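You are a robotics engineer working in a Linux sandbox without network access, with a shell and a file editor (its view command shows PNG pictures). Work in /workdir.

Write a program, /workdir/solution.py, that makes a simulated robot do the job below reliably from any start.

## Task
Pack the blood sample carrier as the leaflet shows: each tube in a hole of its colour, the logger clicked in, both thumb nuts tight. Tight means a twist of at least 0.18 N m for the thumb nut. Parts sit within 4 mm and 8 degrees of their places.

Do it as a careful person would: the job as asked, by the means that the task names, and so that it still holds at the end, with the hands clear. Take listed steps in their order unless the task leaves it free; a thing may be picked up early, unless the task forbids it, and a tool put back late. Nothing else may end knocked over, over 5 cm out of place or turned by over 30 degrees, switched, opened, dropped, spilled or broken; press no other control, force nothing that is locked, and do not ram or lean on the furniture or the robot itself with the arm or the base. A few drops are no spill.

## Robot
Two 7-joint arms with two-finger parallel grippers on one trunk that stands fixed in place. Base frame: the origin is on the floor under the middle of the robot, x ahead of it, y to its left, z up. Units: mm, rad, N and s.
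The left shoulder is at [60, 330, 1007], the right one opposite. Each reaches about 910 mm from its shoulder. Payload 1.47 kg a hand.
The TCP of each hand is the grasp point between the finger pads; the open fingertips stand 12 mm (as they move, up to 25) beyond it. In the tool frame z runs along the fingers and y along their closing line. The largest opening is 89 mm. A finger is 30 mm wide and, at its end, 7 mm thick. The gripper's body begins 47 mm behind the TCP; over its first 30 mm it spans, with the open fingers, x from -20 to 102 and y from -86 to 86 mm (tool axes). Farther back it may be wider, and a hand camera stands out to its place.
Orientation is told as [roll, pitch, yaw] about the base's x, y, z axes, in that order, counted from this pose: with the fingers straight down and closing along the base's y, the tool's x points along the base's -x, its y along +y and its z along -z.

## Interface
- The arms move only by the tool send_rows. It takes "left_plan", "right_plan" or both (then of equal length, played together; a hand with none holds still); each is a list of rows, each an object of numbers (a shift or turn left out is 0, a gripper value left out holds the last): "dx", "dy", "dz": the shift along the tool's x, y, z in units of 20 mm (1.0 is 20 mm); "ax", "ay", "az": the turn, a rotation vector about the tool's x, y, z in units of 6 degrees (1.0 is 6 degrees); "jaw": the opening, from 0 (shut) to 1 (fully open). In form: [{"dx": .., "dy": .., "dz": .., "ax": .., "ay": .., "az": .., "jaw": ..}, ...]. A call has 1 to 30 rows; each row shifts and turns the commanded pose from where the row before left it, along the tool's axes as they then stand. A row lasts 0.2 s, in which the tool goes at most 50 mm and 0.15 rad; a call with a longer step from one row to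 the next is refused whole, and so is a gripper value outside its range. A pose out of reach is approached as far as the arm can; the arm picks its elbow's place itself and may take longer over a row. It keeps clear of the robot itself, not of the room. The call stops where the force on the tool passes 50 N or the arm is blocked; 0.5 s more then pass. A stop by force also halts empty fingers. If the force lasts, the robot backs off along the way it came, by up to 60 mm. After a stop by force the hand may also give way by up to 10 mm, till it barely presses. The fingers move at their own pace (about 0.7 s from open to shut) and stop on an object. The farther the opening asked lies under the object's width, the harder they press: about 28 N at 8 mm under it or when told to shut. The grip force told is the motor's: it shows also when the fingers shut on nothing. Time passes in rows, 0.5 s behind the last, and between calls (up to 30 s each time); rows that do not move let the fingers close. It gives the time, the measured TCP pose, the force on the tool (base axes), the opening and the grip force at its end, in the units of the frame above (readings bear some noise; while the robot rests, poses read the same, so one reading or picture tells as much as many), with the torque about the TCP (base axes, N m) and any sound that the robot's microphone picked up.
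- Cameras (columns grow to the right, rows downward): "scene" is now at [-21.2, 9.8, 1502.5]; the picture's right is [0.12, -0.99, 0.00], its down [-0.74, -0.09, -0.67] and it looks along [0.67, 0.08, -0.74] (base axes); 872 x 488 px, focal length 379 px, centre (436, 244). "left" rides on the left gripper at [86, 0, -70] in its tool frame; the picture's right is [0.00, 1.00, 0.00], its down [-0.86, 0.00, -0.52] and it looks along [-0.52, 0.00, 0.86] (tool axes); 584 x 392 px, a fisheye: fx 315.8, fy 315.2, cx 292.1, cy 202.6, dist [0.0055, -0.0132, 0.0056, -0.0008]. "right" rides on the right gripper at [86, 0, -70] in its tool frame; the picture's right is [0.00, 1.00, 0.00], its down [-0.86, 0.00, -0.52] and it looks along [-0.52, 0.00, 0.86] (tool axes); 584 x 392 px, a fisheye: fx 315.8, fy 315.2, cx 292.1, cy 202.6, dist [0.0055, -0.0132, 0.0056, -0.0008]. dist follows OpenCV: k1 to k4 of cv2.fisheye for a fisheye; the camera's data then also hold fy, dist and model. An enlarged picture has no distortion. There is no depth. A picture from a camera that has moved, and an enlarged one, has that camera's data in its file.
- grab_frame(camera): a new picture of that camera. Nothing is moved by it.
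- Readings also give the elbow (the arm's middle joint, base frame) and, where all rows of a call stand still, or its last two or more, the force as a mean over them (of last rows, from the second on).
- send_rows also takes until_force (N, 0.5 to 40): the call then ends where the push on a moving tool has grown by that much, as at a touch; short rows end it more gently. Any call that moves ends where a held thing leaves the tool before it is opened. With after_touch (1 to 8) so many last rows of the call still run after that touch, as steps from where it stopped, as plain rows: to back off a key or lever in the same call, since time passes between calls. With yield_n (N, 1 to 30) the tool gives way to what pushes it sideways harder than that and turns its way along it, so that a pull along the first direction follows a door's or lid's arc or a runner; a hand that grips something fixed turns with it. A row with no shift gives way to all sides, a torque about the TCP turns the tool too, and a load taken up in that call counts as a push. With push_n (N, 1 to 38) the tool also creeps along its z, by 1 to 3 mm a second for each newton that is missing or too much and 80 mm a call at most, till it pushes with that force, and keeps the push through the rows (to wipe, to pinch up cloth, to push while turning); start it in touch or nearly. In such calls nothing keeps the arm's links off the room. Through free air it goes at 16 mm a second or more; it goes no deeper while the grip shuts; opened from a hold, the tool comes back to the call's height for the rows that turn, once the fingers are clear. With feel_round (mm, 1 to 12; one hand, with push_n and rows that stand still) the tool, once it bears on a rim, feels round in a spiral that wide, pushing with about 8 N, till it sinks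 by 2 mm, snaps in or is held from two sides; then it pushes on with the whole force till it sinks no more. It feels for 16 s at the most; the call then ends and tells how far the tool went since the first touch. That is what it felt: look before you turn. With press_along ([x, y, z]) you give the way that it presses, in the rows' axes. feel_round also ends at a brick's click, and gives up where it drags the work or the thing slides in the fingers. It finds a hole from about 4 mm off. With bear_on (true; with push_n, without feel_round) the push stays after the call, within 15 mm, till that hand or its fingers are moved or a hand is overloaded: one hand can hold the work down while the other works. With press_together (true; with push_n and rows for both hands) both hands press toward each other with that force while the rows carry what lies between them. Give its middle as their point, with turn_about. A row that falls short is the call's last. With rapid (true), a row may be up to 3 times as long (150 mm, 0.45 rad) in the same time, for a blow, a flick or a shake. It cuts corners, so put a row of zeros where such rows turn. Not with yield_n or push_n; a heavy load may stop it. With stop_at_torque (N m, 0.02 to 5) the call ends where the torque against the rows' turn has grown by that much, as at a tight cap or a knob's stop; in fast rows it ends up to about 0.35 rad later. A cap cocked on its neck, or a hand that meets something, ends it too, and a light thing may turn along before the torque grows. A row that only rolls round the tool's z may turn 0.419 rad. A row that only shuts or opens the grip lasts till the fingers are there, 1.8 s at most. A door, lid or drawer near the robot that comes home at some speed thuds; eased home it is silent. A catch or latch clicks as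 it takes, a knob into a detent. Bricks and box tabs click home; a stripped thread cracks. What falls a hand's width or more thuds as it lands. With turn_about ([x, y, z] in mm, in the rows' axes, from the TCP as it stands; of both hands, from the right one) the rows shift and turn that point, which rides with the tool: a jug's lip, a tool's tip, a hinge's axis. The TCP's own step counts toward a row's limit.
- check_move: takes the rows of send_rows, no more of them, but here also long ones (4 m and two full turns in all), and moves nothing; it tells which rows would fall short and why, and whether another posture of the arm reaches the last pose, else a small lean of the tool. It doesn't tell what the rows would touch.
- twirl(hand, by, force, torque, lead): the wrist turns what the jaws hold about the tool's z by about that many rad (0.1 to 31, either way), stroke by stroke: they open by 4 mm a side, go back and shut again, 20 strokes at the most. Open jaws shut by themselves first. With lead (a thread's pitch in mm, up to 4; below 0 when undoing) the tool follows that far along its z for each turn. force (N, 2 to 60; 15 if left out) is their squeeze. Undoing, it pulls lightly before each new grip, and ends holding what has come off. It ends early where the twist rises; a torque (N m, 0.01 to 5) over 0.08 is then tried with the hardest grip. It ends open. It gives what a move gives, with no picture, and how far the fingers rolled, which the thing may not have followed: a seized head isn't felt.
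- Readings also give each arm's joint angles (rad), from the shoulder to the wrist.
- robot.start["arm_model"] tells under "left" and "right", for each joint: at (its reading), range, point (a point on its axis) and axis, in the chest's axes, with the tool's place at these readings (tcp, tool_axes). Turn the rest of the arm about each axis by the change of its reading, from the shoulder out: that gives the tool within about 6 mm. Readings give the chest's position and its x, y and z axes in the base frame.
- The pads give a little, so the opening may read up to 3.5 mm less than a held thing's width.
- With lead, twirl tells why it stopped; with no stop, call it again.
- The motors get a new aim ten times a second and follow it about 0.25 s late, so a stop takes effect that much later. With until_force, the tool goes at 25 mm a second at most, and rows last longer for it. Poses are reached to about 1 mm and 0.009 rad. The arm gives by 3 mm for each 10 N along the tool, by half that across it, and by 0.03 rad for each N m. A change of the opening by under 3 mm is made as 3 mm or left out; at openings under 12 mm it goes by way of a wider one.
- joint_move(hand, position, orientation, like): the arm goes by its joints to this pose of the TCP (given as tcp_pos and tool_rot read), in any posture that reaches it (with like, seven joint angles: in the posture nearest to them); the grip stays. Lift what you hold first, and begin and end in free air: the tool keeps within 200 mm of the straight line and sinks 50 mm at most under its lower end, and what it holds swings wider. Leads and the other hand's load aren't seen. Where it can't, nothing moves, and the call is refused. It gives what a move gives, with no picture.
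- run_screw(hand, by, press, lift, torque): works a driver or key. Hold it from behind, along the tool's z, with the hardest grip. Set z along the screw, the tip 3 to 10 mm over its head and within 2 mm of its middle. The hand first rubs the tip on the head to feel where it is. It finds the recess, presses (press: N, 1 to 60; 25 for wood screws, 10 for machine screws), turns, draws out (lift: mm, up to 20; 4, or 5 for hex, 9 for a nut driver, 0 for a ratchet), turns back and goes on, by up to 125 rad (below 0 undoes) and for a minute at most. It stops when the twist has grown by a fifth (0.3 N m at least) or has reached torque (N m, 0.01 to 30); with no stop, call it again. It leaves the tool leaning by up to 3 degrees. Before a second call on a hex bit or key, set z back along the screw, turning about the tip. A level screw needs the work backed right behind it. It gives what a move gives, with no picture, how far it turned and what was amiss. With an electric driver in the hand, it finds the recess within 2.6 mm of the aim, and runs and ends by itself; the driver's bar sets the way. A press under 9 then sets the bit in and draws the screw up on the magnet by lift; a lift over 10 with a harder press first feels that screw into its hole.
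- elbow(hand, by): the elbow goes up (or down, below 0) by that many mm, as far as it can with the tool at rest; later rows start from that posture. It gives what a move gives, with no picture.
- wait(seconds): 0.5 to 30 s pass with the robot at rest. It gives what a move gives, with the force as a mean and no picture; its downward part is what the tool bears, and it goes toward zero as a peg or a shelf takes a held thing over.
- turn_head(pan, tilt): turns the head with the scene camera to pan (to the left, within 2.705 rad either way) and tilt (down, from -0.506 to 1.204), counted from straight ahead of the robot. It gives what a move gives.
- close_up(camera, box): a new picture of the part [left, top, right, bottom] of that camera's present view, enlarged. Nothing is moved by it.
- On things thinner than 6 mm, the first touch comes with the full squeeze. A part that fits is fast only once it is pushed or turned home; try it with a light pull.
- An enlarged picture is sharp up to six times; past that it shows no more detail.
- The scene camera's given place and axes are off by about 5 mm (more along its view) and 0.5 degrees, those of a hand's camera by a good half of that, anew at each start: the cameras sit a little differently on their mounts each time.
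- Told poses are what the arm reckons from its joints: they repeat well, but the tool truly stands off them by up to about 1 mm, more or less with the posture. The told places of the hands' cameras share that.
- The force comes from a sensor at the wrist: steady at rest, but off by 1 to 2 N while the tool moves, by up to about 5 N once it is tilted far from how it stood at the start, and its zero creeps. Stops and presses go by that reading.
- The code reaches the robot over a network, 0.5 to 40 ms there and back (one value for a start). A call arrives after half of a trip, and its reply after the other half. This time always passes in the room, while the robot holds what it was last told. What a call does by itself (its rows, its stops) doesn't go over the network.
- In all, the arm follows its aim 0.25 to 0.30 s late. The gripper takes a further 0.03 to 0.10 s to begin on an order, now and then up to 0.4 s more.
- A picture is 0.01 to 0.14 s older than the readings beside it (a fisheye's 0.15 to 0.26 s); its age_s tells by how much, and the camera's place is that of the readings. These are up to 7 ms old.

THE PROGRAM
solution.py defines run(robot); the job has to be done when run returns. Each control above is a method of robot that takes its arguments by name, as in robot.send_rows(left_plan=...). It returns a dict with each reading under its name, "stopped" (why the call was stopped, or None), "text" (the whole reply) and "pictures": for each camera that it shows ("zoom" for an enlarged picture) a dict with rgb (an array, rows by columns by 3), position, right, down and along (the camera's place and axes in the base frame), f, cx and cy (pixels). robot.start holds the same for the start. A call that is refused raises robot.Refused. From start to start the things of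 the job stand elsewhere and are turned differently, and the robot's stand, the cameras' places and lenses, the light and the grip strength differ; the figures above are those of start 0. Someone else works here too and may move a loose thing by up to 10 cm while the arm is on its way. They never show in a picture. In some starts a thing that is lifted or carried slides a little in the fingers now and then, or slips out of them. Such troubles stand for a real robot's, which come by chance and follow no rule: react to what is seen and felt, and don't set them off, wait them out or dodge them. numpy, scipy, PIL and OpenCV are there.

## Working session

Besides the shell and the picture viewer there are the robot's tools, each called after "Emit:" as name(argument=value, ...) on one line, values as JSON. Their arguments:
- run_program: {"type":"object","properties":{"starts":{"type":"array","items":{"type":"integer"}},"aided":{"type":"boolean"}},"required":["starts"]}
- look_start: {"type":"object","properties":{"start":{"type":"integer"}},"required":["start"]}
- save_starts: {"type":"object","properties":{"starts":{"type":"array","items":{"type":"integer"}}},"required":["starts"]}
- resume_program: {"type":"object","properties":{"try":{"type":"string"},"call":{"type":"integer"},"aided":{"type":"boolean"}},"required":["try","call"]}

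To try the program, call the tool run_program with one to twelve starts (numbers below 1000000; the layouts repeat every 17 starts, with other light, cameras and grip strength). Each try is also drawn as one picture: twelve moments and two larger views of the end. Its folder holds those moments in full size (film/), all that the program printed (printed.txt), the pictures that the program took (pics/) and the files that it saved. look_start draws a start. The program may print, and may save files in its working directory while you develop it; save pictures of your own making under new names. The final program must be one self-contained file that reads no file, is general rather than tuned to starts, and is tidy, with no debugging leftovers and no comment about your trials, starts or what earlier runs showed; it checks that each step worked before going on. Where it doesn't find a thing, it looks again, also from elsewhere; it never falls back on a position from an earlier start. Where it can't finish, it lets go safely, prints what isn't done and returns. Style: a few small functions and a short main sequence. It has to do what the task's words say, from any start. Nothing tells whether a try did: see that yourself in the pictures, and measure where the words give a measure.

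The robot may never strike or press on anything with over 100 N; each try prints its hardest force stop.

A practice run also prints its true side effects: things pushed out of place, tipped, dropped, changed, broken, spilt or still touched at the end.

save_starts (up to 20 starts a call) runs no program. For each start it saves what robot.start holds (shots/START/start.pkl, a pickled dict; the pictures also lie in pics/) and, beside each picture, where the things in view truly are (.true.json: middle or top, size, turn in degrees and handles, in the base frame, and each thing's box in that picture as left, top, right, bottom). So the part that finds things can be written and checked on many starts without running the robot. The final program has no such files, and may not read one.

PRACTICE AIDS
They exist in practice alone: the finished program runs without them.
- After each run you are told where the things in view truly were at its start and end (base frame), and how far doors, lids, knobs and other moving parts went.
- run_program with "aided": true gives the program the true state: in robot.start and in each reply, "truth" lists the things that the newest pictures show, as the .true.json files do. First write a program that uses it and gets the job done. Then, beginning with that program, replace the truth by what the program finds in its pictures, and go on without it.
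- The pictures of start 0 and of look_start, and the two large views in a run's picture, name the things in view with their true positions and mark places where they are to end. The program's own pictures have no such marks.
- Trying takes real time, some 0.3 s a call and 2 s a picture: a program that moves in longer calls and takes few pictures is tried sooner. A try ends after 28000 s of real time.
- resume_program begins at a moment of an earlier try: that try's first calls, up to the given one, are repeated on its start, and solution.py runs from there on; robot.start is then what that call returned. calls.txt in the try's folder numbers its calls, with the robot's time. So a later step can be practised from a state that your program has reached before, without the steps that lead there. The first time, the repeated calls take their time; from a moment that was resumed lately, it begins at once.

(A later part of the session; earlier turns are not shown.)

```bash
cd /workdir && ls && cat base.py && cat solution.py | tail -40 && cat fitdev.py && cat dev.py && cat mont.py
```

```text
base.py
carr.pkl
dev.py
fitdev.py
g1.py
g2.py
g3.py
kin.py
lay.png
lay.py
lay.txt
m.png
m2.png
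mont.py
pics
runs
shots
solution.py
start0
import numpy as np, cv2, pickle, json
from scipy.spatial.transform import Rotation as Rot
R0 = np.diag([-1.0, 1.0, -1.0])
def rpy2R(rpy): return Rot.from_euler('xyz', rpy).as_matrix() @ R0
def R2rpy(R): return Rot.from_matrix(R @ R0).as_euler('xyz')
def tool(psi, lean):
    return Rot.from_euler('z', psi).as_matrix() @ Rot.from_euler('y', -lean).as_matrix() @ np.diag([1.0, -1.0, -1.0])
def show(o, h, tag=''):
    print(tag, o['t'], o[h+'_tcp_pos'], o[h+'_tool_rot'], 'F', o[h+'_ft_force'], 'M', o[h+'_moment'], 'w', o[h+'_width'], o[h+'_grip_force'], o['stopped'], [l for l in o['text'].split('\n') if l.split(':')[0] not in o or 'sound' in l or 'hear' in l])
def proj(pic, P):
    d = np.asarray(P, float) - pic['position']
    x, y, z = d @ pic['right'], d @ pic['down'], d @ pic['along']
    if pic.get('model') == 'fisheye':
        r = np.hypot(x, y); th = np.arctan2(r, z); k = pic['dist']
        td = th*(1+k[0]*th**2+k[1]*th**4+k[2]*th**6+k[3]*th**8)
        s = td/np.maximum(r, 1e-9)
        return np.stack([pic['cx']+pic['f']*x*s, pic['cy']+pic['fy']*y*s], -1)
    return np.stack([pic['cx']+pic['f']*x/z, pic['cy']+pic['f']*y/z], -1)
class Arm:
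    def __init__(s, robot, h):
        s.r = robot; s.h = h; s.last = robot.start; s.rebase(); s.lens = robot.start['pictures'][h]
    def call(s, name, **kw):
        out = getattr(s.r, name)(**kw)
        if 'left_tcp_pos' in out: s.last = out
        return out
    def pose(s): return np.array(s.last[s.h+'_tcp_pos'], float), rpy2R(s.last[s.h+'_tool_rot'])
    def rebase(s): s.p, s.R = s.pose()
    def home(s, p, R):
        o = s.call('joint_move', hand=s.h, position=[float(a) for a in p], orientation=[float(a) for a in R2rpy(R)], like=[0, 0.2, 0, 1.9, 0, 1.2, 0])
        s.p, s.R = np.array(p, float), R
    def rows(s, p, R, step=45, rstep=0.14):
        p = np.array(p, float)
        rv = Rot.from_matrix(s.R.T @ R).as_rotvec()
        n = max(1, int(np.ceil(max(np.linalg.norm(p-s.p)/step, np.linalg.norm(rv)/rstep))))
        out = []
        for i in range(n):
            Ri = s.R @ Rot.from_rotvec(rv*i/n).as_matrix()
            out.append(dict(zip(('dx','dy','dz','ax','ay','az'), map(float, [*(Ri.T @ (p-s.p)/n/20), *(np.degrees(rv/n)/6)]))))
        s.p, s.R = p, R
        return out
    def send(s, rows, **kw):
        for i in range(0, len(rows), 30):
            out = s.call('send_rows', **{s.h+'_plan': rows[i:i+30]}, **kw)
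            if out['stopped'] or 'commanded pose is now' in out['text']: print(out['text']); s.rebase(); break
        return out
    def move(s, p, R=None, step=45, jaw=None, settle=1, **kw):
        rows = s.rows(p, s.R if R is None else R, step) + [{'dx': 0.0}]*settle
        if jaw is not None: rows[0] = dict(rows[0], jaw=jaw/89)
        return s.send(rows, **kw)
    def jaw(s, w): return s.send([{'jaw': w/89}, {'dx': 0.0}])
    def zoom(s, target, half):
        p, R = s.pose()
        cam = dict(s.lens, position=p+R@[86,0,-70], right=R@[0,1,0], down=R@[-.856,0,-.517], along=R@[-.517,0,.856])
        u, v = proj(cam, target)
        u = np.clip(u, half, 584-half); v = np.clip(v, half, 392-half)
        return s.call('close_up', camera=s.h, box=[int(u-half), int(v-half), int(u+half), int(v+half)])['pictures']['zoom']
    def stretch(s, p, R):
        d = np.array([60, 330 if s.h=='left' else -330, 1007]) - (p - 246.9*R[:,2])
        a = d @ R[:,2]
        return np.hypot(a, np.sqrt(d@d - a*a) - 76)
    def view(s, target, dist, psi, lean, half, off=0.2, roll=0):
        R = tool(psi, lean) @ Rot.from_euler('z', roll).as_matrix(); a = 0.543-off
        p = np.array(target) - dist*R@[-np.sin(a),0,np.cos(a)] - R@[86,0,-70]
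        if s.stretch(p, R) > 638 or p[2] < 905: print('skip', p, s.stretch(p, R)); return
        o = s.move(p, R); show(o, s.h, (p.round(), round(s.stretch(p, R))))
        o = s.call('wait', seconds=0.7); show(o, s.h, '  wait')
        return s.zoom(target, half)
        for i in range(0, len(rows), 30):
            out = s.call('send_rows', **{s.h+'_plan': rows[i:i+30]}, **kw)
            if out['stopped'] or 'commanded pose is now' in out['text']: print(out['text']); s.rebase(); break
        return out
    def move(s, p, R=None, step=45, jaw=None, settle=1, **kw):
        rows = s.rows(p, s.R if R is None else R, step) + [{'dx': 0.0}]*settle
        if jaw is not None: rows[0] = dict(rows[0], jaw=jaw/89)
        return s.send(rows, **kw)
    def jaw(s, w): return s.send([{'jaw': w/89}, {'dx': 0.0}])
    def zoom(s, target, half):
        p, R = s.pose()
        cam = dict(s.lens, position=p+R@[86,0,-70], right=R@[0,1,0], down=R@[-.856,0,-.517], along=R@[-.517,0,.856])
        u, v = proj(cam, target)
        u = np.clip(u, half, 584-half); v = np.clip(v, half, 392-half)
        return s.call('close_up', camera=s.h, box=[int(u-half), int(v-half), int(u+half), int(v+half)])['pictures']['zoom']
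    def stretch(s, p, R):
        d = np.array([60, 330 if s.h=='left' else -330, 1007]) - (p - 246.9*R[:,2])
        a = d @ R[:,2]
        return np.hypot(a, np.sqrt(d@d - a*a) - 76)
    def view(s, target, dist, psi, lean, half, off=0.2, roll=0):
        R = tool(psi, lean) @ Rot.from_euler('z', roll).as_matrix(); a = 0.543-off
        p = np.array(target) - dist*R@[-np.sin(a),0,np.cos(a)] - R@[86,0,-70]
        if s.stretch(p, R) > 638 or p[2] < 905: print('skip', p, s.stretch(p, R)); return
        o = s.move(p, R); show(o, s.h, (p.round(), round(s.stretch(p, R))))
        o = s.call('wait', seconds=0.7); show(o, s.h, '  wait')
        return s.zoom(target, half)
def run(robot):
    L, R = Arm(robot, 'left'), Arm(robot, 'right')
    for a, s in ((L, 1), (R, -1)):
        a.move([420, 430*s, 1100], a.R, settle=0)
        a.home([480, 430*s, 1120], tool(0, .36))
    for a, s in ((L, 1), (R, -1)):
        for y in (400, 135):
            a.move([590, y*s, 1160], tool(0, .36), settle=3)
            o = a.call('close_up', camera=a.h, box=[142, 0, 442, 300])
        a.move([480, 430*s, 1120], settle=0)
    L.call('turn_head', pan=0.0, tilt=0.75)
    o = L.call('grab_frame', camera='scene'); p = o['pictures']['scene']
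    uv = proj(p, [[600, 380, 740], [600, -380, 740], [950, 0, 980], [480, 0, 740]])
    L.call('close_up', camera='scene', box=[int(uv[0,0]), int(uv[2,1]), int(uv[1,0]), int(uv[3,1])])
from dev import *
from scipy.optimize import least_squares
from scipy.ndimage import map_coordinates, gaussian_filter1d
def rect(lx,ly,z,x=0,y=0,r=0):
    if r==0: return np.array([[x+i*lx/2,y+j*ly/2,z] for i,j in((1,1),(-1,1),(-1,-1),(1,-1))],float)
    out=[]
    for k,(i,j) in enumerate(((1,1),(-1,1),(-1,-1),(1,-1))):
        for a in np.linspace(k,k+1,5)*np.pi/2: out.append([x+i*(lx/2-r)+r*np.cos(a),y+j*(ly/2-r)+r*np.sin(a),z])
    return np.array(out)
def circ(r,z,x=0,y=0,n=40):
    a=np.arange(n)*2*np.pi/n; return np.stack([x+r*np.cos(a),y+r*np.sin(a),z+0*a],1)
def T6(v):
    T=np.eye(4);T[:3,:3]=Rot.from_rotvec(v[3:6]).as_matrix();T[:3,3]=v[:3];return T
def ap(T,P): return P@T[:3,:3].T+T[:3,3]
def camT(pic):
    T=np.eye(4);T[:3,:3]=Rot.from_matrix(np.stack([pic['right'],pic['down'],pic['along']],1)).as_matrix();T[:3,3]=pic['position'];return T
def pin(pic,X): return X[:,:2]/X[:,2:]*pic['f']+[pic['cx'],pic['cy']]
def chan(pic,w):
    key=('ch',tuple(w))
    if key not in pic: pic[key]=cv2.GaussianBlur((pic['rgb'].astype(np.float32))@np.array(w,np.float32),(0,0),0.8)
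    return pic[key]
def search(pic,Tco,parts,rng,sp=4,thr=2.5):
    obs=[]
    for k,(V,w) in enumerate(parts):
        uv=pin(pic,ap(Tco,V)); h=cv2.convexHull(uv.astype(np.float32),returnPoints=False)[:,0]
        a,b=h,np.roll(h,-1); L=np.linalg.norm(uv[b]-uv[a],axis=1); S=np.r_[0,np.cumsum(L)]
        s=np.arange(sp/2,S[-1],sp); i=np.searchsorted(S,s)-1; t=(s-S[i])/L[i]
        X=V[a[i]]*(1-t[:,None])+V[b[i]]*t[:,None]; u=pin(pic,ap(Tco,X))
        e=(uv[b]-uv[a])[i]/L[i,None]; n=np.stack([e[:,1],-e[:,0]],1)
        o=np.arange(-rng-2,rng+2.01,.5); G=u[:,None]+o[None,:,None]*n[:,None]-0.5
        pr=map_coordinates(chan(pic,w),[G[...,1],G[...,0]],order=1,cval=np.nan)
        g=(pr[:,:-4]-pr[:,4:])/2; oo=o[2:-2]; ok=np.isfinite(g).all(1); g=np.nan_to_num(g)
        j=np.argmax(g[:,1:-1]*np.exp(-.5*(oo[1:-1]/rng)**2),1)+1; r=np.arange(len(j))
        g0,g1,g2=g[r,j-1],g[r,j],g[r,j+1]
        den=g0-2*g1+g2; ok&=(g1>thr)&(den<0)&(np.abs(g0-g2)<-2*den)
        d=oo[j]+.25*(g0-g2)/np.where(den<0,den,-1)
        obs.append((k,a[i][ok],b[i][ok],t[ok],n[ok],(u+d[:,None]*n)[ok]))
    return obs
def resid(pic,Tco,parts,obs):
    return np.concatenate([((pin(pic,ap(Tco,parts[k][0][a]*(1-t[:,None])+parts[k][0][b]*t[:,None]))-m)*n).sum(1) for k,a,b,t,n,m in obs])
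def solve(pics,x0,fn,rngs=(14,8,4,3,2),prior=None,**kw):
    """fn(x)->(list of Tco, parts)"""
    x=np.array(x0,float)
    for rng in rngs:
        Ts,parts=fn(x); O=[search(p,T,parts,rng,**kw) for p,T in zip(pics,Ts)]
        def f(x):
            Ts,parts=fn(x); r=[resid(p,T,parts,o) for p,T,o in zip(pics,Ts,O)]
            return np.concatenate(r+([prior(x)] if prior else []))
        r=f(x); J=np.stack([(f(x+e*1e-4)-r)/1e-4 for e in np.eye(len(x))],1); npr=len(prior(x)) if prior else 0
        dx=np.zeros(len(x))
        for c in np.geomspace(rng,max(.3,rng/5),8):
            w=1/(1+((r+J@dx)/c)**2); w[len(w)-npr:]=1
            dx=-np.linalg.solve((J.T*w)@J+1e-6*np.eye(len(x)),(J.T*w)@r)
        x=x+dx
    Ts,parts=fn(x)
    print('med resid',np.array([np.median(np.abs(resid(p,T,parts,o))) for p,T,o in zip(pics,Ts,O)]))
    return x
def draw(pic,Tco,parts,s=2):
    im=cv2.resize(np.ascontiguousarray(pic['rgb'][...,::-1]),None,fx=s,fy=s,interpolation=cv2.INTER_CUBIC)
    for V,w in parts:
        uv=pin(pic,ap(Tco,V)); h=cv2.convexHull(uv.astype(np.float32))
        cv2.polylines(im,[np.round((h*s-.5)*16).astype(np.int32)],True,(0,255,255),1,cv2.LINE_AA,4)
    return im
def yawT(x,y,z,yaw): return T6([x,y,z,0,0,yaw])
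inv=np.linalg.inv
import numpy as np, cv2, json
from base import *
np.set_printoptions(precision=2, suppress=True, linewidth=200)
def load(f):
    p=json.load(open(f.replace('.png','')+'.json'))
    for k in ('position','right','down','along','dist'):
        if k in p: p[k]=np.array(p[k],float)
    p['rgb']=cv2.imread(f.replace('.png','')+'.png')[...,::-1].copy()
    return p
def ortho(pic,o,u,v,ur,vr,s=4,grid=10,gain=1):
    U,V=np.meshgrid(np.arange(ur[0],ur[1],1/s),np.arange(vr[1],vr[0],-1/s))
    P=np.array(o)+U[...,None]*np.array(u)+V[...,None]*np.array(v)
    uv=(proj(pic,P)-0.5).astype(np.float32)
    im=cv2.remap(np.ascontiguousarray(pic['rgb'][...,::-1]),uv[...,0],uv[...,1],cv2.INTER_CUBIC)
    im=np.clip(255*(im/255.)**(1/gain),0,255).astype(np.uint8)
    ov=im.copy()
    if grid:
        for a in range(int(np.ceil(ur[0]/grid))*grid,int(ur[1]),grid):
            x=int((a-ur[0])*s); cv2.line(ov,(x,0),(x,im.shape[0]),(0,255,0) if a else (0,0,255),1)
        for a in range(int(np.ceil(vr[0]/grid))*grid,int(vr[1]),grid):
            y=int((vr[1]-a)*s); cv2.line(ov,(0,y),(im.shape[1],y),(0,255,0) if a else (0,0,255),1)
        im=cv2.addWeighted(im,.7,ov,.3,0)
        for a in range(int(np.ceil(ur[0]/grid/2))*grid*2,int(ur[1]),grid*2): cv2.putText(im,str(a),(int((a-ur[0])*s),10),0,.35,(0,255,255))
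        for a in range(int(np.ceil(vr[0]/grid/2))*grid*2,int(vr[1]),grid*2): cv2.putText(im,str(a),(0,int((vr[1]-a)*s)),0,.35,(0,255,255))
    return im
import sys,cv2,numpy as np
# usage: mont.py out cols size rot files...
out,cols,size,rot=sys.argv[1],int(sys.argv[2]),int(sys.argv[3]),int(sys.argv[4])
ims=[]
for f in sys.argv[5:]:
    im=cv2.imread(f)
    if rot: im=im[::-1,::-1]
    s=size/max(im.shape[:2]); im=cv2.resize(im,None,fx=s,fy=s,interpolation=cv2.INTER_AREA if s<1 else cv2.INTER_CUBIC)
    cv2.putText(im,f.split('/')[-1][:-4],(4,14),0,.45,(0,255,255),1)
    ims.append(im)
H=max(i.shape[0] for i in ims);W=max(i.shape[1] for i in ims)
rows=(len(ims)+cols-1)//cols
M=np.zeros((rows*H,cols*W,3),np.uint8)
for k,i in enumerate(ims): M[k//cols*H:k//cols*H+i.shape[0],k%cols*W:k%cols*W+i.shape[1]]=i
cv2.imwrite(out,M)
```

```bash
cd /workdir && cat lay.txt && cat kin.py && ls runs/008_start0/pics && cat shots/0/pics/000_scene.true.json | head -60
```

```text
0 16 [475.8, 355.2, 1029.6] [384.5, -76.2, 1094.3] [0.12, 0.834] [-0.0, 0.2, 1007.0] [-1.047, -0.339, 0.859, 2.073, 0.265, 1.306, 2.854] [0.707, -0.223, -0.038, 1.911, -0.009, 1.452, -2.47]
    sample carrier (732.0, 102.0, 803.0) [220.0, 120.0, 126.0] -106.0 [740.0, 866.0]
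    white tube rack (687.0, 485.0, 761.0) [146.0, 56.0, 42.0] 174.0 [740.0, 782.0]
    carrier lid (676.0, -179.0, 796.0) [220.0, 120.0, 113.0] -95.0 [740.0, 853.0]
    cool pack (790.0, -83.0, 784.0) [64.0, 20.0, 88.0] -69.0 [740.0, 828.0]
    cool pack (561.0, -113.0, 784.0) [64.0, 20.0, 88.0] 114.0 [740.0, 828.0]
    temperature logger (578.0, 92.0, 782.0) [26.0, 16.0, 84.0] -103.0 [740.0, 824.0]
    thumb nut (541.0, -240.0, 749.0) [28.0, 28.0, 18.0] 73.0 [740.0, 758.0]
    thumb nut (526.0, 134.0, 749.0) [28.0, 28.0, 18.0] -121.0 [740.0, 758.0]
1 16 [410.9, 213.4, 1024.6] [370.1, -127.7, 1084.0] [-0.278, 0.873] [-0.2, 0.1, 1006.9] [0.658, -0.386, -0.286, 2.239, -0.112, 1.276, -2.716] [1.054, -0.4, -0.38, 2.066, -0.145, 1.45, -2.423]
    sample carrier (702.0, -89.0, 803.0) [220.0, 120.0, 126.0] -95.0 [740.0, 866.0]
    white tube rack (598.0, 179.0, 761.0) [146.0, 56.0, 42.0] -78.0 [740.0, 782.0]
    carrier lid (691.0, -401.0, 796.0) [220.0, 120.0, 113.0] 109.0 [740.0, 853.0]
    cool pack (562.0, -198.0, 784.0) [64.0, 20.0, 88.0] -48.0 [740.0, 828.0]
    cool pack (555.0, -361.0, 784.0) [64.0, 20.0, 88.0] 107.0 [740.0, 828.0]
    temperature logger (618.0, 59.0, 782.0) [26.0, 16.0, 84.0] -79.0 [740.0, 824.0]
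    thumb nut (797.0, 109.0, 749.0) [28.0, 28.0, 18.0] 133.0 [740.0, 758.0]
    thumb nut (585.0, 2.0, 749.0) [28.0, 28.0, 18.0] -46.0 [740.0, 758.0]
2 16 [297.1, 652.9, 1070.4] [376.9, -107.2, 1096.5] [0.03, 0.85] [0.0, 0.0, 1006.9] [-0.48, -0.291, -0.391, 2.019, -0.112, 1.393, 2.306] [0.885, -0.314, -0.225, 1.981, -0.068, 1.466, -2.461]
    sample carrier (696.0, 58.0, 803.0) [220.0, 120.0, 126.0] 3.0 [740.0, 866.0]
    white tube rack (576.0, 285.0, 761.0) [146.0, 56.0, 42.0] -90.0 [740.0, 782.0]
    carrier lid (724.0, -228.0, 796.0) [220.0, 120.0, 113.0] -109.0 [740.0, 853.0]
    cool pack (530.0, -28.0, 784.0) [64.0, 20.0, 88.0] 107.0 [740.0, 828.0]
    cool pack (573.0, -277.0, 784.0) [64.0, 20.0, 88.0] -120.0 [740.0, 828.0]
    temperature logger (675.0, 196.0, 782.0) [26.0, 16.0, 84.0] -126.0 [740.0, 824.0]
    thumb nut (548.0, 151.0, 749.0) [28.0, 28.0, 18.0] 126.0 [740.0, 758.0]
    thumb nut (547.0, -111.0, 749.0) [28.0, 28.0, 18.0] 96.0 [740.0, 758.0]
3 16 [324.2, 630.5, 1050.0] [444.9, -127.1, 1054.5] [-0.066, 0.848] [0.2, 0.1, 1007.1] [-0.166, -0.328, -0.583, 2.073, -0.183, 1.349, 2.456] [0.817, -0.159, -0.305, 1.953, -0.049, 1.34, -2.616]
    sample carrier (714.0, 9.0, 803.0) [220.0, 120.0, 126.0] -95.0 [740.0, 866.0]
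    white tube rack (594.0, 365.0, 761.0) [146.0, 56.0, 42.0] 112.0 [740.0, 782.0]
    carrier lid (743.0, -261.0, 796.0) [220.0, 120.0, 113.0] -100.0 [740.0, 853.0]
    cool pack (568.0, -166.0, 784.0) [64.0, 20.0, 88.0] 115.0 [740.0, 828.0]
    cool pack (586.0, -380.0, 784.0) [64.0, 20.0, 88.0] -68.0 [740.0, 828.0]
    temperature logger (636.0, 182.0, 782.0) [26.0, 16.0, 84.0] -91.0 [740.0, 824.0]
    thumb nut (595.0, 65.0, 749.0) [28.0, 28.0, 18.0] 9.0 [740.0, 758.0]
    thumb nut (585.0, 4.0, 749.0) [28.0, 28.0, 18.0] 53.0 [740.0, 758.0]
4 16 [399.9, 233.6, 1036.1] [483.9, -99.8, 990.6] [-0.192, 0.88] [-0.1, 0.0, 1007.1] [1.419, -0.737, -0.838, 2.224, -0.525, 1.478, -2.354] [0.407, 0.028, 0.091, 1.941, -0.003, 1.175, -2.642]
    sample carrier (665.0, -26.0, 803.0) [220.0, 120.0, 126.0] -84.0 [740.0, 866.0]
    white tube rack (551.0, 216.0, 761.0) [146.0, 56.0, 42.0] 82.0 [740.0, 782.0]
    carrier lid (676.0, -331.0, 796.0) [220.0, 120.0, 113.0] 95.0 [740.0, 853.0]
    cool pack (543.0, -398.0, 784.0) [64.0, 20.0, 88.0] 125.0 [740.0, 828.0]
    cool pack (537.0, -251.0, 784.0) [64.0, 20.0, 88.0] -178.0 [740.0, 828.0]
    temperature logger (527.0, 38.0, 782.0) [26.0, 16.0, 84.0] -93.0 [740.0, 824.0]
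    thumb nut (561.0, -185.0, 749.0) [28.0, 28.0, 18.0] -64.0 [740.0, 758.0]
    thumb nut (787.0, 84.0, 749.0) [28.0, 28.0, 18.0] -7.0 [740.0, 758.0]
5 16 [305.6, 645.9, 1053.5] [444.0, -130.9, 1011.1] [-0.038, 0.826] [0.0, 0.0, 1007.0] [-0.407, -0.298, -0.435, 2.068, -0.127, 1.349, 2.347] [0.937, -0.164, -0.428, 2.075, -0.072, 1.216, -2.602]
    sample carrier (710.0, 8.0, 803.0) [220.0, 120.0, 126.0] -80.0 [740.0, 866.0]
    white tube rack (550.0, 278.0, 761.0) [146.0, 56.0, 42.0] -80.0 [740.0, 782.0]
    carrier lid (685.0, -394.0, 796.0) [220.0, 120.0, 113.0] 167.0 [740.0, 853.0]
    cool pack (559.0, -252.0, 784.0) [64.0, 20.0, 88.0] 174.0 [740.0, 828.0]
    cool pack (677.0, -223.0, 784.0) [64.0, 20.0, 88.0] -150.0 [740.0, 828.0]
    temperature logger (587.0, 110.0, 782.0) [26.0, 16.0, 84.0] -102.0 [740.0, 824.0]
    thumb nut (772.0, -167.0, 749.0) [28.0, 28.0, 18.0] -155.0 [740.0, 758.0]
    thumb nut (525.0, 120.0, 749.0) [28.0, 28.0, 18.0] -52.0 [740.0, 758.0]
6 16 [490.2, 391.4, 1069.9] [457.9, -64.8, 1028.3] [-0.086, 0.836] [-0.0, 0.1, 1007.0] [-1.389, -0.365, 1.052, 1.901, 0.316, 1.435, 2.733] [-0.066, 0.0, 0.654, 1.864, -0.002, 1.279, -2.553]
    sample carrier (682.0, 46.0, 803.0) [220.0, 120.0, 126.0] -90.0 [740.0, 866.0]
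    white tube rack (560.0, 250.0, 761.0) [146.0, 56.0, 42.0] -109.0 [740.0, 782.0]
    carrier lid (696.0, -279.0, 796.0) [220.0, 120.0, 113.0] 98.0 [740.0, 853.0]
    cool pack (544.0, -175.0, 784.0) [64.0, 20.0, 88.0] 120.0 [740.0, 828.0]
    cool pack (806.0, 4.0, 784.0) [64.0, 20.0, 88.0] 96.0 [740.0, 828.0]
    temperature logger (519.0, 83.0, 782.0) [26.0, 16.0, 84.0] -82.0 [740.0, 824.0]
    thumb nut (570.0, 33.0, 749.0) [28.0, 28.0, 18.0] -115.0 [740.0, 758.0]
    thumb nut (779.0, 122.0, 749.0) [28.0, 28.0, 18.0] -122.0 [740.0, 758.0]
7 16 [588.1, 308.5, 1018.1] [427.5, -175.9, 1008.8] [-0.225, 0.74] [-0.0, -0.3, 1007.0] [2.073, -0.586, -1.695, 1.651, -0.588, 1.435, -2.697] [1.435, -0.45, -0.887, 2.18, -0.36, 1.276, -2.435]
    sample carrier (697.0, -26.0, 803.0) [220.0, 120.0, 126.0] -109.0 [740.0, 866.0]
    white tube rack (579.0, 245.0, 761.0) [146.0, 56.0, 42.0] 86.0 [740.0, 782.0]
    carrier lid (678.0, -330.0, 796.0) [220.0, 120.0, 113.0] 85.0 [740.0, 853.0]
    cool pack (545.0, -108.0, 784.0) [64.0, 20.0, 88.0] -19.0 [740.0, 828.0]
    cool pack (567.0, -182.0, 784.0) [64.0, 20.0, 88.0] -68.0 [740.0, 828.0]
    temperature logger (582.0, 130.0, 782.0) [26.0, 16.0, 84.0] -65.0 [740.0, 824.0]
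    thumb nut (565.0, 76.0, 749.0) [28.0, 28.0, 18.0] -147.0 [740.0, 758.0]
    thumb nut (527.0, -296.0, 749.0) [28.0, 28.0, 18.0] 95.0 [740.0, 758.0]
8 16 [570.2, 340.4, 998.8] [378.5, -102.0, 1067.8] [0.145, 0.648] [0.0, 0.1, 1007.0] [1.932, -0.89, -1.433, 1.742, -0.876, 1.567, -2.56] [0.855, -0.302, -0.197, 2.054, -0.061, 1.386, -2.463]
    sample carrier (612.0, -96.0, 803.0) [220.0, 120.0, 126.0] -91.0 [740.0, 866.0]
    white tube rack (732.0, 83.0, 761.0) [146.0, 56.0, 42.0] -174.0 [740.0, 782.0]
    carrier lid (775.0, -351.0, 796.0) [220.0, 120.0, 113.0] 0.0 [740.0, 853.0]
    cool pack (516.0, -277.0, 784.0) [64.0, 20.0, 88.0] -100.0 [740.0, 828.0]
    cool pack (581.0, -359.0, 784.0) [64.0, 20.0, 88.0] 64.0 [740.0, 828.0]
    temperature logger (575.0, 131.0, 782.0) [26.0, 16.0, 84.0] -81.0 [740.0, 824.0]
    thumb nut (713.0, -160.0, 749.0) [28.0, 28.0, 18.0] 155.0 [740.0, 758.0]
    thumb nut (798.0, 232.0, 749.0) [28.0, 28.0, 18.0] -90.0 [740.0, 758.0]
9 16 [303.4, 647.9, 1042.4] [454.6, -87.7, 1005.9] [0.183, 0.857] [-0.0, -0.2, 1007.1] [-0.578, -0.279, -0.297, 2.098, -0.084, 1.312, 2.299] [0.452, -0.045, 0.096, 1.979, 0.005, 1.206, -2.595]
    sample carrier (696.0, 102.0, 803.0) [220.0, 120.0, 126.0] -69.0 [740.0, 866.0]
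    white tube rack (564.0, 403.0, 761.0) [146.0, 56.0, 42.0] -108.0 [740.0, 782.0]
    carrier lid (722.0, -181.0, 796.0) [220.0, 120.0, 113.0] -78.0 [740.0, 853.0]
    cool pack (553.0, -88.0, 784.0) [64.0, 20.0, 88.0] -10.0 [740.0, 828.0]
    cool pack (562.0, -184.0, 784.0) [64.0, 20.0, 88.0] -147.0 [740.0, 828.0]
    temperature logger (562.0, 183.0, 782.0) [26.0, 16.0, 84.0] -59.0 [740.0, 824.0]
    thumb nut (558.0, 124.0, 749.0) [28.0, 28.0, 18.0] 156.0 [740.0, 758.0]
    thumb nut (574.0, -298.0, 749.0) [28.0, 28.0, 18.0] 179.0 [740.0, 758.0]
10 16 [429.8, 171.7, 1002.4] [377.7, -104.9, 1085.1] [-0.192, 0.827] [-0.0, -0.1, 1007.1] [0.681, -0.255, -0.25, 2.196, -0.068, 1.196, -2.679] [0.867, -0.309, -0.209, 2.009, -0.063, 1.435, -2.464]
    sample carrier (719.0, -94.0, 803.0) [220.0, 120.0, 126.0] -102.0 [740.0, 866.0]
    white tube rack (603.0, 176.0, 761.0) [146.0, 56.0, 42.0] 111.0 [740.0, 782.0]
    carrier lid (690.0, -330.0, 796.0) [220.0, 120.0, 113.0] 23.0 [740.0, 853.0]
    cool pack (626.0, -498.0, 784.0) [64.0, 20.0, 88.0] -174.0 [740.0, 828.0]
    cool pack (550.0, -161.0, 784.0) [64.0, 20.0, 88.0] -17.0 [740.0, 828.0]
    temperature logger (597.0, 52.0, 782.0) [26.0, 16.0, 84.0] -91.0 [740.0, 824.0]
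    thumb nut (603.0, -71.0, 749.0) [28.0, 28.0, 18.0] -165.0 [740.0, 758.0]
    thumb nut (540.0, 62.0, 749.0) [28.0, 28.0, 18.0] -166.0 [740.0, 758.0]
11 16 [475.9, 635.4, 1040.3] [427.2, -298.4, 1048.4] [-0.024, 0.642] [-0.0, 0.0, 1006.8] [-0.415, 0.131, -0.236, 1.677, 0.031, 1.339, 2.487] [1.091, -0.579, -0.775, 2.161, -0.398, 1.429, -2.679]
    sample carrier (675.0, -106.0, 803.0) [220.0, 120.0, 126.0] -89.0 [740.0, 866.0]
    white tube rack (579.0, 150.0, 761.0) [146.0, 56.0, 42.0] -92.0 [740.0, 782.0]
    carrier lid (650.0, -356.0, 796.0) [220.0, 120.0, 113.0] 91.0 [740.0, 853.0]
    cool pack (544.0, -237.0, 784.0) [64.0, 20.0, 88.0] 116.0 [740.0, 828.0]
    cool pack (545.0, -478.0, 784.0) [64.0, 20.0, 88.0] -90.0 [740.0, 828.0]
    temperature logger (558.0, -3.0, 782.0) [26.0, 16.0, 84.0] -91.0 [740.0, 824.0]
    thumb nut (566.0, -59.0, 749.0) [28.0, 28.0, 18.0] 85.0 [740.0, 758.0]
    thumb nut (531.0, -324.0, 749.0) [28.0, 28.0, 18.0] -67.0 [740.0, 758.0]
12 16 [471.8, 296.0, 996.6] [441.7, -137.5, 1023.1] [0.017, 0.826] [-0.1, 0.1, 1006.9] [1.335, -0.496, -1.068, 2.152, -0.452, 1.274, -2.679] [1.456, -0.283, -0.883, 2.058, -0.229, 1.274, -2.484]
    sample carrier (660.0, 27.0, 803.0) [220.0, 120.0, 126.0] -91.0 [740.0, 866.0]
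    white tube rack (549.0, 295.0, 761.0) [146.0, 56.0, 42.0] -91.0 [740.0, 782.0]
    carrier lid (753.0, -288.0, 796.0) [220.0, 120.0, 113.0] 148.0 [740.0, 853.0]
    cool pack (797.0, 126.0, 784.0) [64.0, 20.0, 88.0] -96.0 [740.0, 828.0]
    cool pack (546.0, -140.0, 784.0) [64.0, 20.0, 88.0] -140.0 [740.0, 828.0]
    temperature logger (563.0, 147.0, 782.0) [26.0, 16.0, 84.0] -75.0 [740.0, 824.0]
    thumb nut (522.0, -245.0, 749.0) [28.0, 28.0, 18.0] -57.0 [740.0, 758.0]
    thumb nut (550.0, 59.0, 749.0) [28.0, 28.0, 18.0] -142.0 [740.0, 758.0]
13 16 [417.5, 199.6, 1011.6] [464.6, -261.7, 1012.8] [-0.031, 0.848] [-0.0, 0.0, 1007.1] [0.665, -0.339, -0.274, 2.241, -0.098, 1.23, -2.705] [1.531, -0.628, -1.093, 2.112, -0.56, 1.384, -2.494]
    sample carrier (697.0, -50.0, 803.0) [220.0, 120.0, 126.0] 116.0 [740.0, 866.0]
    white tube rack (575.0, 196.0, 761.0) [146.0, 56.0, 42.0] 107.0 [740.0, 782.0]
    carrier lid (747.0, -318.0, 796.0) [220.0, 120.0, 113.0] -94.0 [740.0, 853.0]
    cool pack (540.0, -243.0, 784.0) [64.0, 20.0, 88.0] 121.0 [740.0, 828.0]
    cool pack (626.0, -403.0, 784.0) [64.0, 20.0, 88.0] 9.0 [740.0, 828.0]
    temperature logger (556.0, 7.0, 782.0) [26.0, 16.0, 84.0] -113.0 [740.0, 824.0]
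    thumb nut (530.0, 82.0, 749.0) [28.0, 28.0, 18.0] 65.0 [740.0, 758.0]
    thumb nut (624.0, -222.0, 749.0) [28.0, 28.0, 18.0] 103.0 [740.0, 758.0]
14 16 [420.4, 302.7, 1029.0] [450.0, -108.2, 1029.8] [0.049, 0.819] [0.0, -0.0, 1007.0] [0.958, -0.555, -0.705, 2.238, -0.358, 1.358, -2.73] [0.525, -0.101, -0.007, 1.972, 0.0, 1.271, -2.625]
    sample carrier (675.0, 87.0, 803.0) [220.0, 120.0, 126.0] -92.0 [740.0, 866.0]
    white tube rack (640.0, 327.0, 761.0) [146.0, 56.0, 42.0] 63.0 [740.0, 782.0]
    carrier lid (663.0, -157.0, 796.0) [220.0, 120.0, 113.0] -88.0 [740.0, 853.0]
    cool pack (549.0, -16.0, 784.0) [64.0, 20.0, 88.0] -153.0 [740.0, 828.0]
    cool pack (547.0, -123.0, 784.0) [64.0, 20.0, 88.0] 106.0 [740.0, 828.0]
    temperature logger (525.0, 61.0, 782.0) [26.0, 16.0, 84.0] -111.0 [740.0, 824.0]
    thumb nut (781.0, 113.0, 749.0) [28.0, 28.0, 18.0] -143.0 [740.0, 758.0]
    thumb nut (607.0, -311.0, 749.0) [28.0, 28.0, 18.0] 23.0 [740.0, 758.0]
15 16 [404.6, 225.2, 1081.0] [375.3, -111.2, 1085.9] [-0.096, 0.836] [-0.1, 0.1, 1007.0] [0.635, -0.421, -0.269, 2.107, -0.11, 1.44, -2.74] [0.84, -0.326, -0.192, 2.023, -0.061, 1.44, -2.477]
    sample carrier (730.0, -61.0, 803.0) [220.0, 120.0, 126.0] -107.0 [740.0, 866.0]
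    white tube rack (609.0, 286.0, 761.0) [146.0, 56.0, 42.0] 86.0 [740.0, 782.0]
    carrier lid (753.0, -349.0, 796.0) [220.0, 120.0, 113.0] 170.0 [740.0, 853.0]
    cool pack (589.0, -105.0, 784.0) [64.0, 20.0, 88.0] -29.0 [740.0, 828.0]
    cool pack (589.0, -230.0, 784.0) [64.0, 20.0, 88.0] -106.0 [740.0, 828.0]
    temperature logger (530.0, 76.0, 782.0) [26.0, 16.0, 84.0] -108.0 [740.0, 824.0]
    thumb nut (588.0, -341.0, 749.0) [28.0, 28.0, 18.0] 1.0 [740.0, 758.0]
    thumb nut (550.0, -160.0, 749.0) [28.0, 28.0, 18.0] -3.0 [740.0, 758.0]
16 16 [304.4, 647.6, 1096.4] [381.2, -87.8, 1062.8] [-0.106, 0.693] [0.3, 0.0, 1007.1] [-0.276, -0.309, -0.532, 1.937, -0.155, 1.473, 2.37] [0.792, -0.264, -0.127, 2.037, -0.033, 1.367, -2.466]
    sample carrier (725.0, 94.0, 803.0) [220.0, 120.0, 126.0] -99.0 [740.0, 866.0]
    white tube rack (564.0, 338.0, 761.0) [146.0, 56.0, 42.0] 72.0 [740.0, 782.0]
    carrier lid (757.0, -190.0, 796.0) [220.0, 120.0, 113.0] 89.0 [740.0, 853.0]
    cool pack (562.0, -13.0, 784.0) [64.0, 20.0, 88.0] -15.0 [740.0, 828.0]
    cool pack (655.0, -86.0, 784.0) [64.0, 20.0, 88.0] 119.0 [740.0, 828.0]
    temperature logger (579.0, 186.0, 782.0) [26.0, 16.0, 84.0] -83.0 [740.0, 824.0]
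    thumb nut (548.0, 113.0, 749.0) [28.0, 28.0, 18.0] -22.0 [740.0, 758.0]
    thumb nut (570.0, -306.0, 749.0) [28.0, 28.0, 18.0] 85.0 [740.0, 758.0]
import numpy as np, pickle
from scipy.spatial.transform import Rotation as Rot
from scipy.optimize import least_squares
from base import rpy2R
d=pickle.load(open('shots/0/start.pkl','rb'))
M=d['arm_model']
def fk(h,q,pts=False):
    m=M[h]; R=np.eye(3); t=np.zeros(3); P=[];A=[]
    for i in range(7):
        p=np.array(m['point'][i]); a=np.array(m['axis'][i]); a/=np.linalg.norm(a)
        P.append(R@p+t); A.append(R@a)
        Ri=Rot.from_rotvec(a*(q[i]-m['at'][i])).as_matrix()
        t=t+R@(p-Ri@p); R=R@Ri
    tcp=R@np.array(m['tcp'])+t+[0,0,1007]; Rt=R@np.array(m['tool_axes']).T
    return (tcp,Rt,np.array(P),np.array(A)) if pts else (tcp,Rt)
if __name__=='__main__':
    np.set_printoptions(precision=2,suppress=True)
    for h in M:
        t,R,P,A=fk(h,np.zeros(7),True); print(h,t-[0,0,1007]);print(R);print(np.hstack([P,A]))
    print(fk('left',[-2.159, -1.213, 1.574, 1.107, 1.253, 1.719, 2.712]))
    print(fk('right',[2.306, -0.88, -1.751, 1.684, -0.696, 1.588, -2.454]))
000_left.json
000_left.png
000_right.json
000_right.png
000_scene.json
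000_scene.png
008_zoom.json
008_zoom.png
010_zoom.json
010_zoom.png
014_zoom.json
014_zoom.png
016_zoom.json
016_zoom.png
020_scene.json
020_scene.png
021_zoom.json
021_zoom.png
{"time_s": 0.0, "things": [{"name": "sample carrier", "centre": [732.0, 102.0, 803.0], "size": [220.0, 120.0, 126.0], "yaw": -106.0, "tilt": 0, "foot_top_z": [740.0, 866.0], "box": [393, 175, 482, 244]}, {"name": "white tube rack", "centre": [687.0, 485.0, 761.0], "size": [146.0, 56.0, 42.0], "yaw": 174.0, "tilt": 0, "foot_top_z": [740.0, 782.0], "box": [275, 189, 321, 239]}, {"name": "carrier lid", "centre": [676.0, -179.0, 796.0], "size": [220.0, 120.0, 113.0], "yaw": -95.0, "tilt": 0, "foot_top_z": [740.0, 853.0], "box": [496, 210, 594, 265]}, {"name": "purple sample tube", "centre": [694.0, 307.0, 788.0], "size": [16.0, 16.0, 84.0], "yaw": -89.0, "tilt": 0, "foot_top_z": [746.0, 830.0], "box": [355, 196, 364, 215]}, {"name": "purple sample tube", "centre": [732.0, 268.0, 788.0], "size": [16.0, 16.0, 84.0], "yaw": -89.0, "tilt": 0, "foot_top_z": [746.0, 830.0], "box": [373, 188, 381, 206]}, {"name": "red sample tube", "centre": [692.0, 387.0, 788.0], "size": [16.0, 16.0, 84.0], "yaw": -39.0, "tilt": 0, "foot_top_z": [746.0, 830.0], "box": [326, 194, 335, 213]}, {"name": "red sample tube", "centre": [731.0, 348.0, 788.0], "size": [16.0, 16.0, 84.0], "yaw": -39.0, "tilt": 0, "foot_top_z": [746.0, 830.0], "box": [344, 186, 353, 204]}, {"name": "yellow sample tube", "centre": [694.0, 267.0, 788.0], "size": [16.0, 16.0, 84.0], "yaw": -114.0, "tilt": 0, "foot_top_z": [746.0, 830.0], "box": [370, 197, 378, 216]}, {"name": "yellow sample tube", "centre": [730.0, 388.0, 788.0], "size": [16.0, 16.0, 84.0], "yaw": -114.0, "tilt": 0, "foot_top_z": [746.0, 830.0], "box": [330, 185, 339, 203]}, {"name": "green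 sample tube", "centre": [693.0, 347.0, 788.0], "size": [16.0, 16.0, 84.0], "yaw": -64.0, "tilt": 0, "foot_top_z": [746.0, 830.0], "box": [340, 195, 350, 214]}, {"name": "green sample tube", "centre": [732.0, 308.0, 788.0], "size": [16.0, 16.0, 84.0], "yaw": -64.0, "tilt": 0, "foot_top_z": [746.0, 830.0], "box": [359, 187, 367, 205]}, {"name": "cool pack", "centre": [790.0, -83.0, 784.0], "size": [64.0, 20.0, 88.0], "yaw": -69.0, "tilt": 0, "foot_top_z": [740.0, 828.0], "box": [494, 188, 509, 213]}, {"name": "cool pack", "centre": [561.0, -113.0, 784.0], "size": [64.0, 20.0, 88.0], "yaw": 114.0, "tilt": 0, "foot_top_z": [740.0, 828.0], "box": [502, 248, 535, 280]}, {"name": "temperature logger", "centre": [578.0, 92.0, 782.0], "size": [26.0, 16.0, 84.0], "yaw": -103.0, "tilt": 0, "foot_top_z": [740.0, 824.0], "box": [428, 236, 440, 265]}, {"name": "thumb nut", "centre": [541.0, -240.0, 749.0], "size": [28.0, 28.0, 18.0], "yaw": 73.0, "tilt": 0, "foot_top_z": [740.0, 758.0], "box": [563, 278, 576, 290]}, {"name": "thumb nut", "centre": [526.0, 134.0, 749.0], "size": [28.0, 28.0, 18.0], "yaw": -121.0, "tilt": 0, "foot_top_z": [740.0, 758.0], "box": [409, 267, 420, 280]}]}
```

```bash
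cd /workdir && d=runs/008_start0/pics; python3 mont.py m.png 3 520 0 $d/008_zoom.png $d/010_zoom.png $d/016_zoom.png $d/014_zoom.png $d/020_scene.png $d/021_zoom.png; cat $d/008_zoom.json; cat $d/021_zoom.json; cat runs/008_start0/calls.txt
```

```text
{"position": [645.9, 399.1, 1254.5], "right": [-0.0014, -1.0, 0.0018], "down": [-0.9833, 0.0016, 0.182], "along": [-0.182, -0.0016, -0.9833], "f": 477.6, "cx": 292.1, "cy": 406.6, "age_s": 0.158}{"position": [-16.5, -0.1, 1509.6], "right": [-0.0015, -1.0, 0.0], "down": [-0.6816, 0.001, -0.7318], "along": [0.7318, -0.0011, -0.6816], "f": 959.4, "cx": 438.5, "cy": 245.3, "age_s": 0.091}1 1.2 s send_rows
2 5.2 s joint_move
3 7.3 s send_rows
4 11.1 s joint_move
5 12.8 s send_rows
6 12.8 s close_up
7 15.2 s send_rows
8 15.2 s close_up
9 17.3 s send_rows
10 19.1 s send_rows
11 19.1 s close_up
12 21.4 s send_rows
13 21.4 s close_up
14 23.6 s send_rows
15 24.7 s turn_head
16 24.7 s grab_frame
17 24.7 s close_up
```

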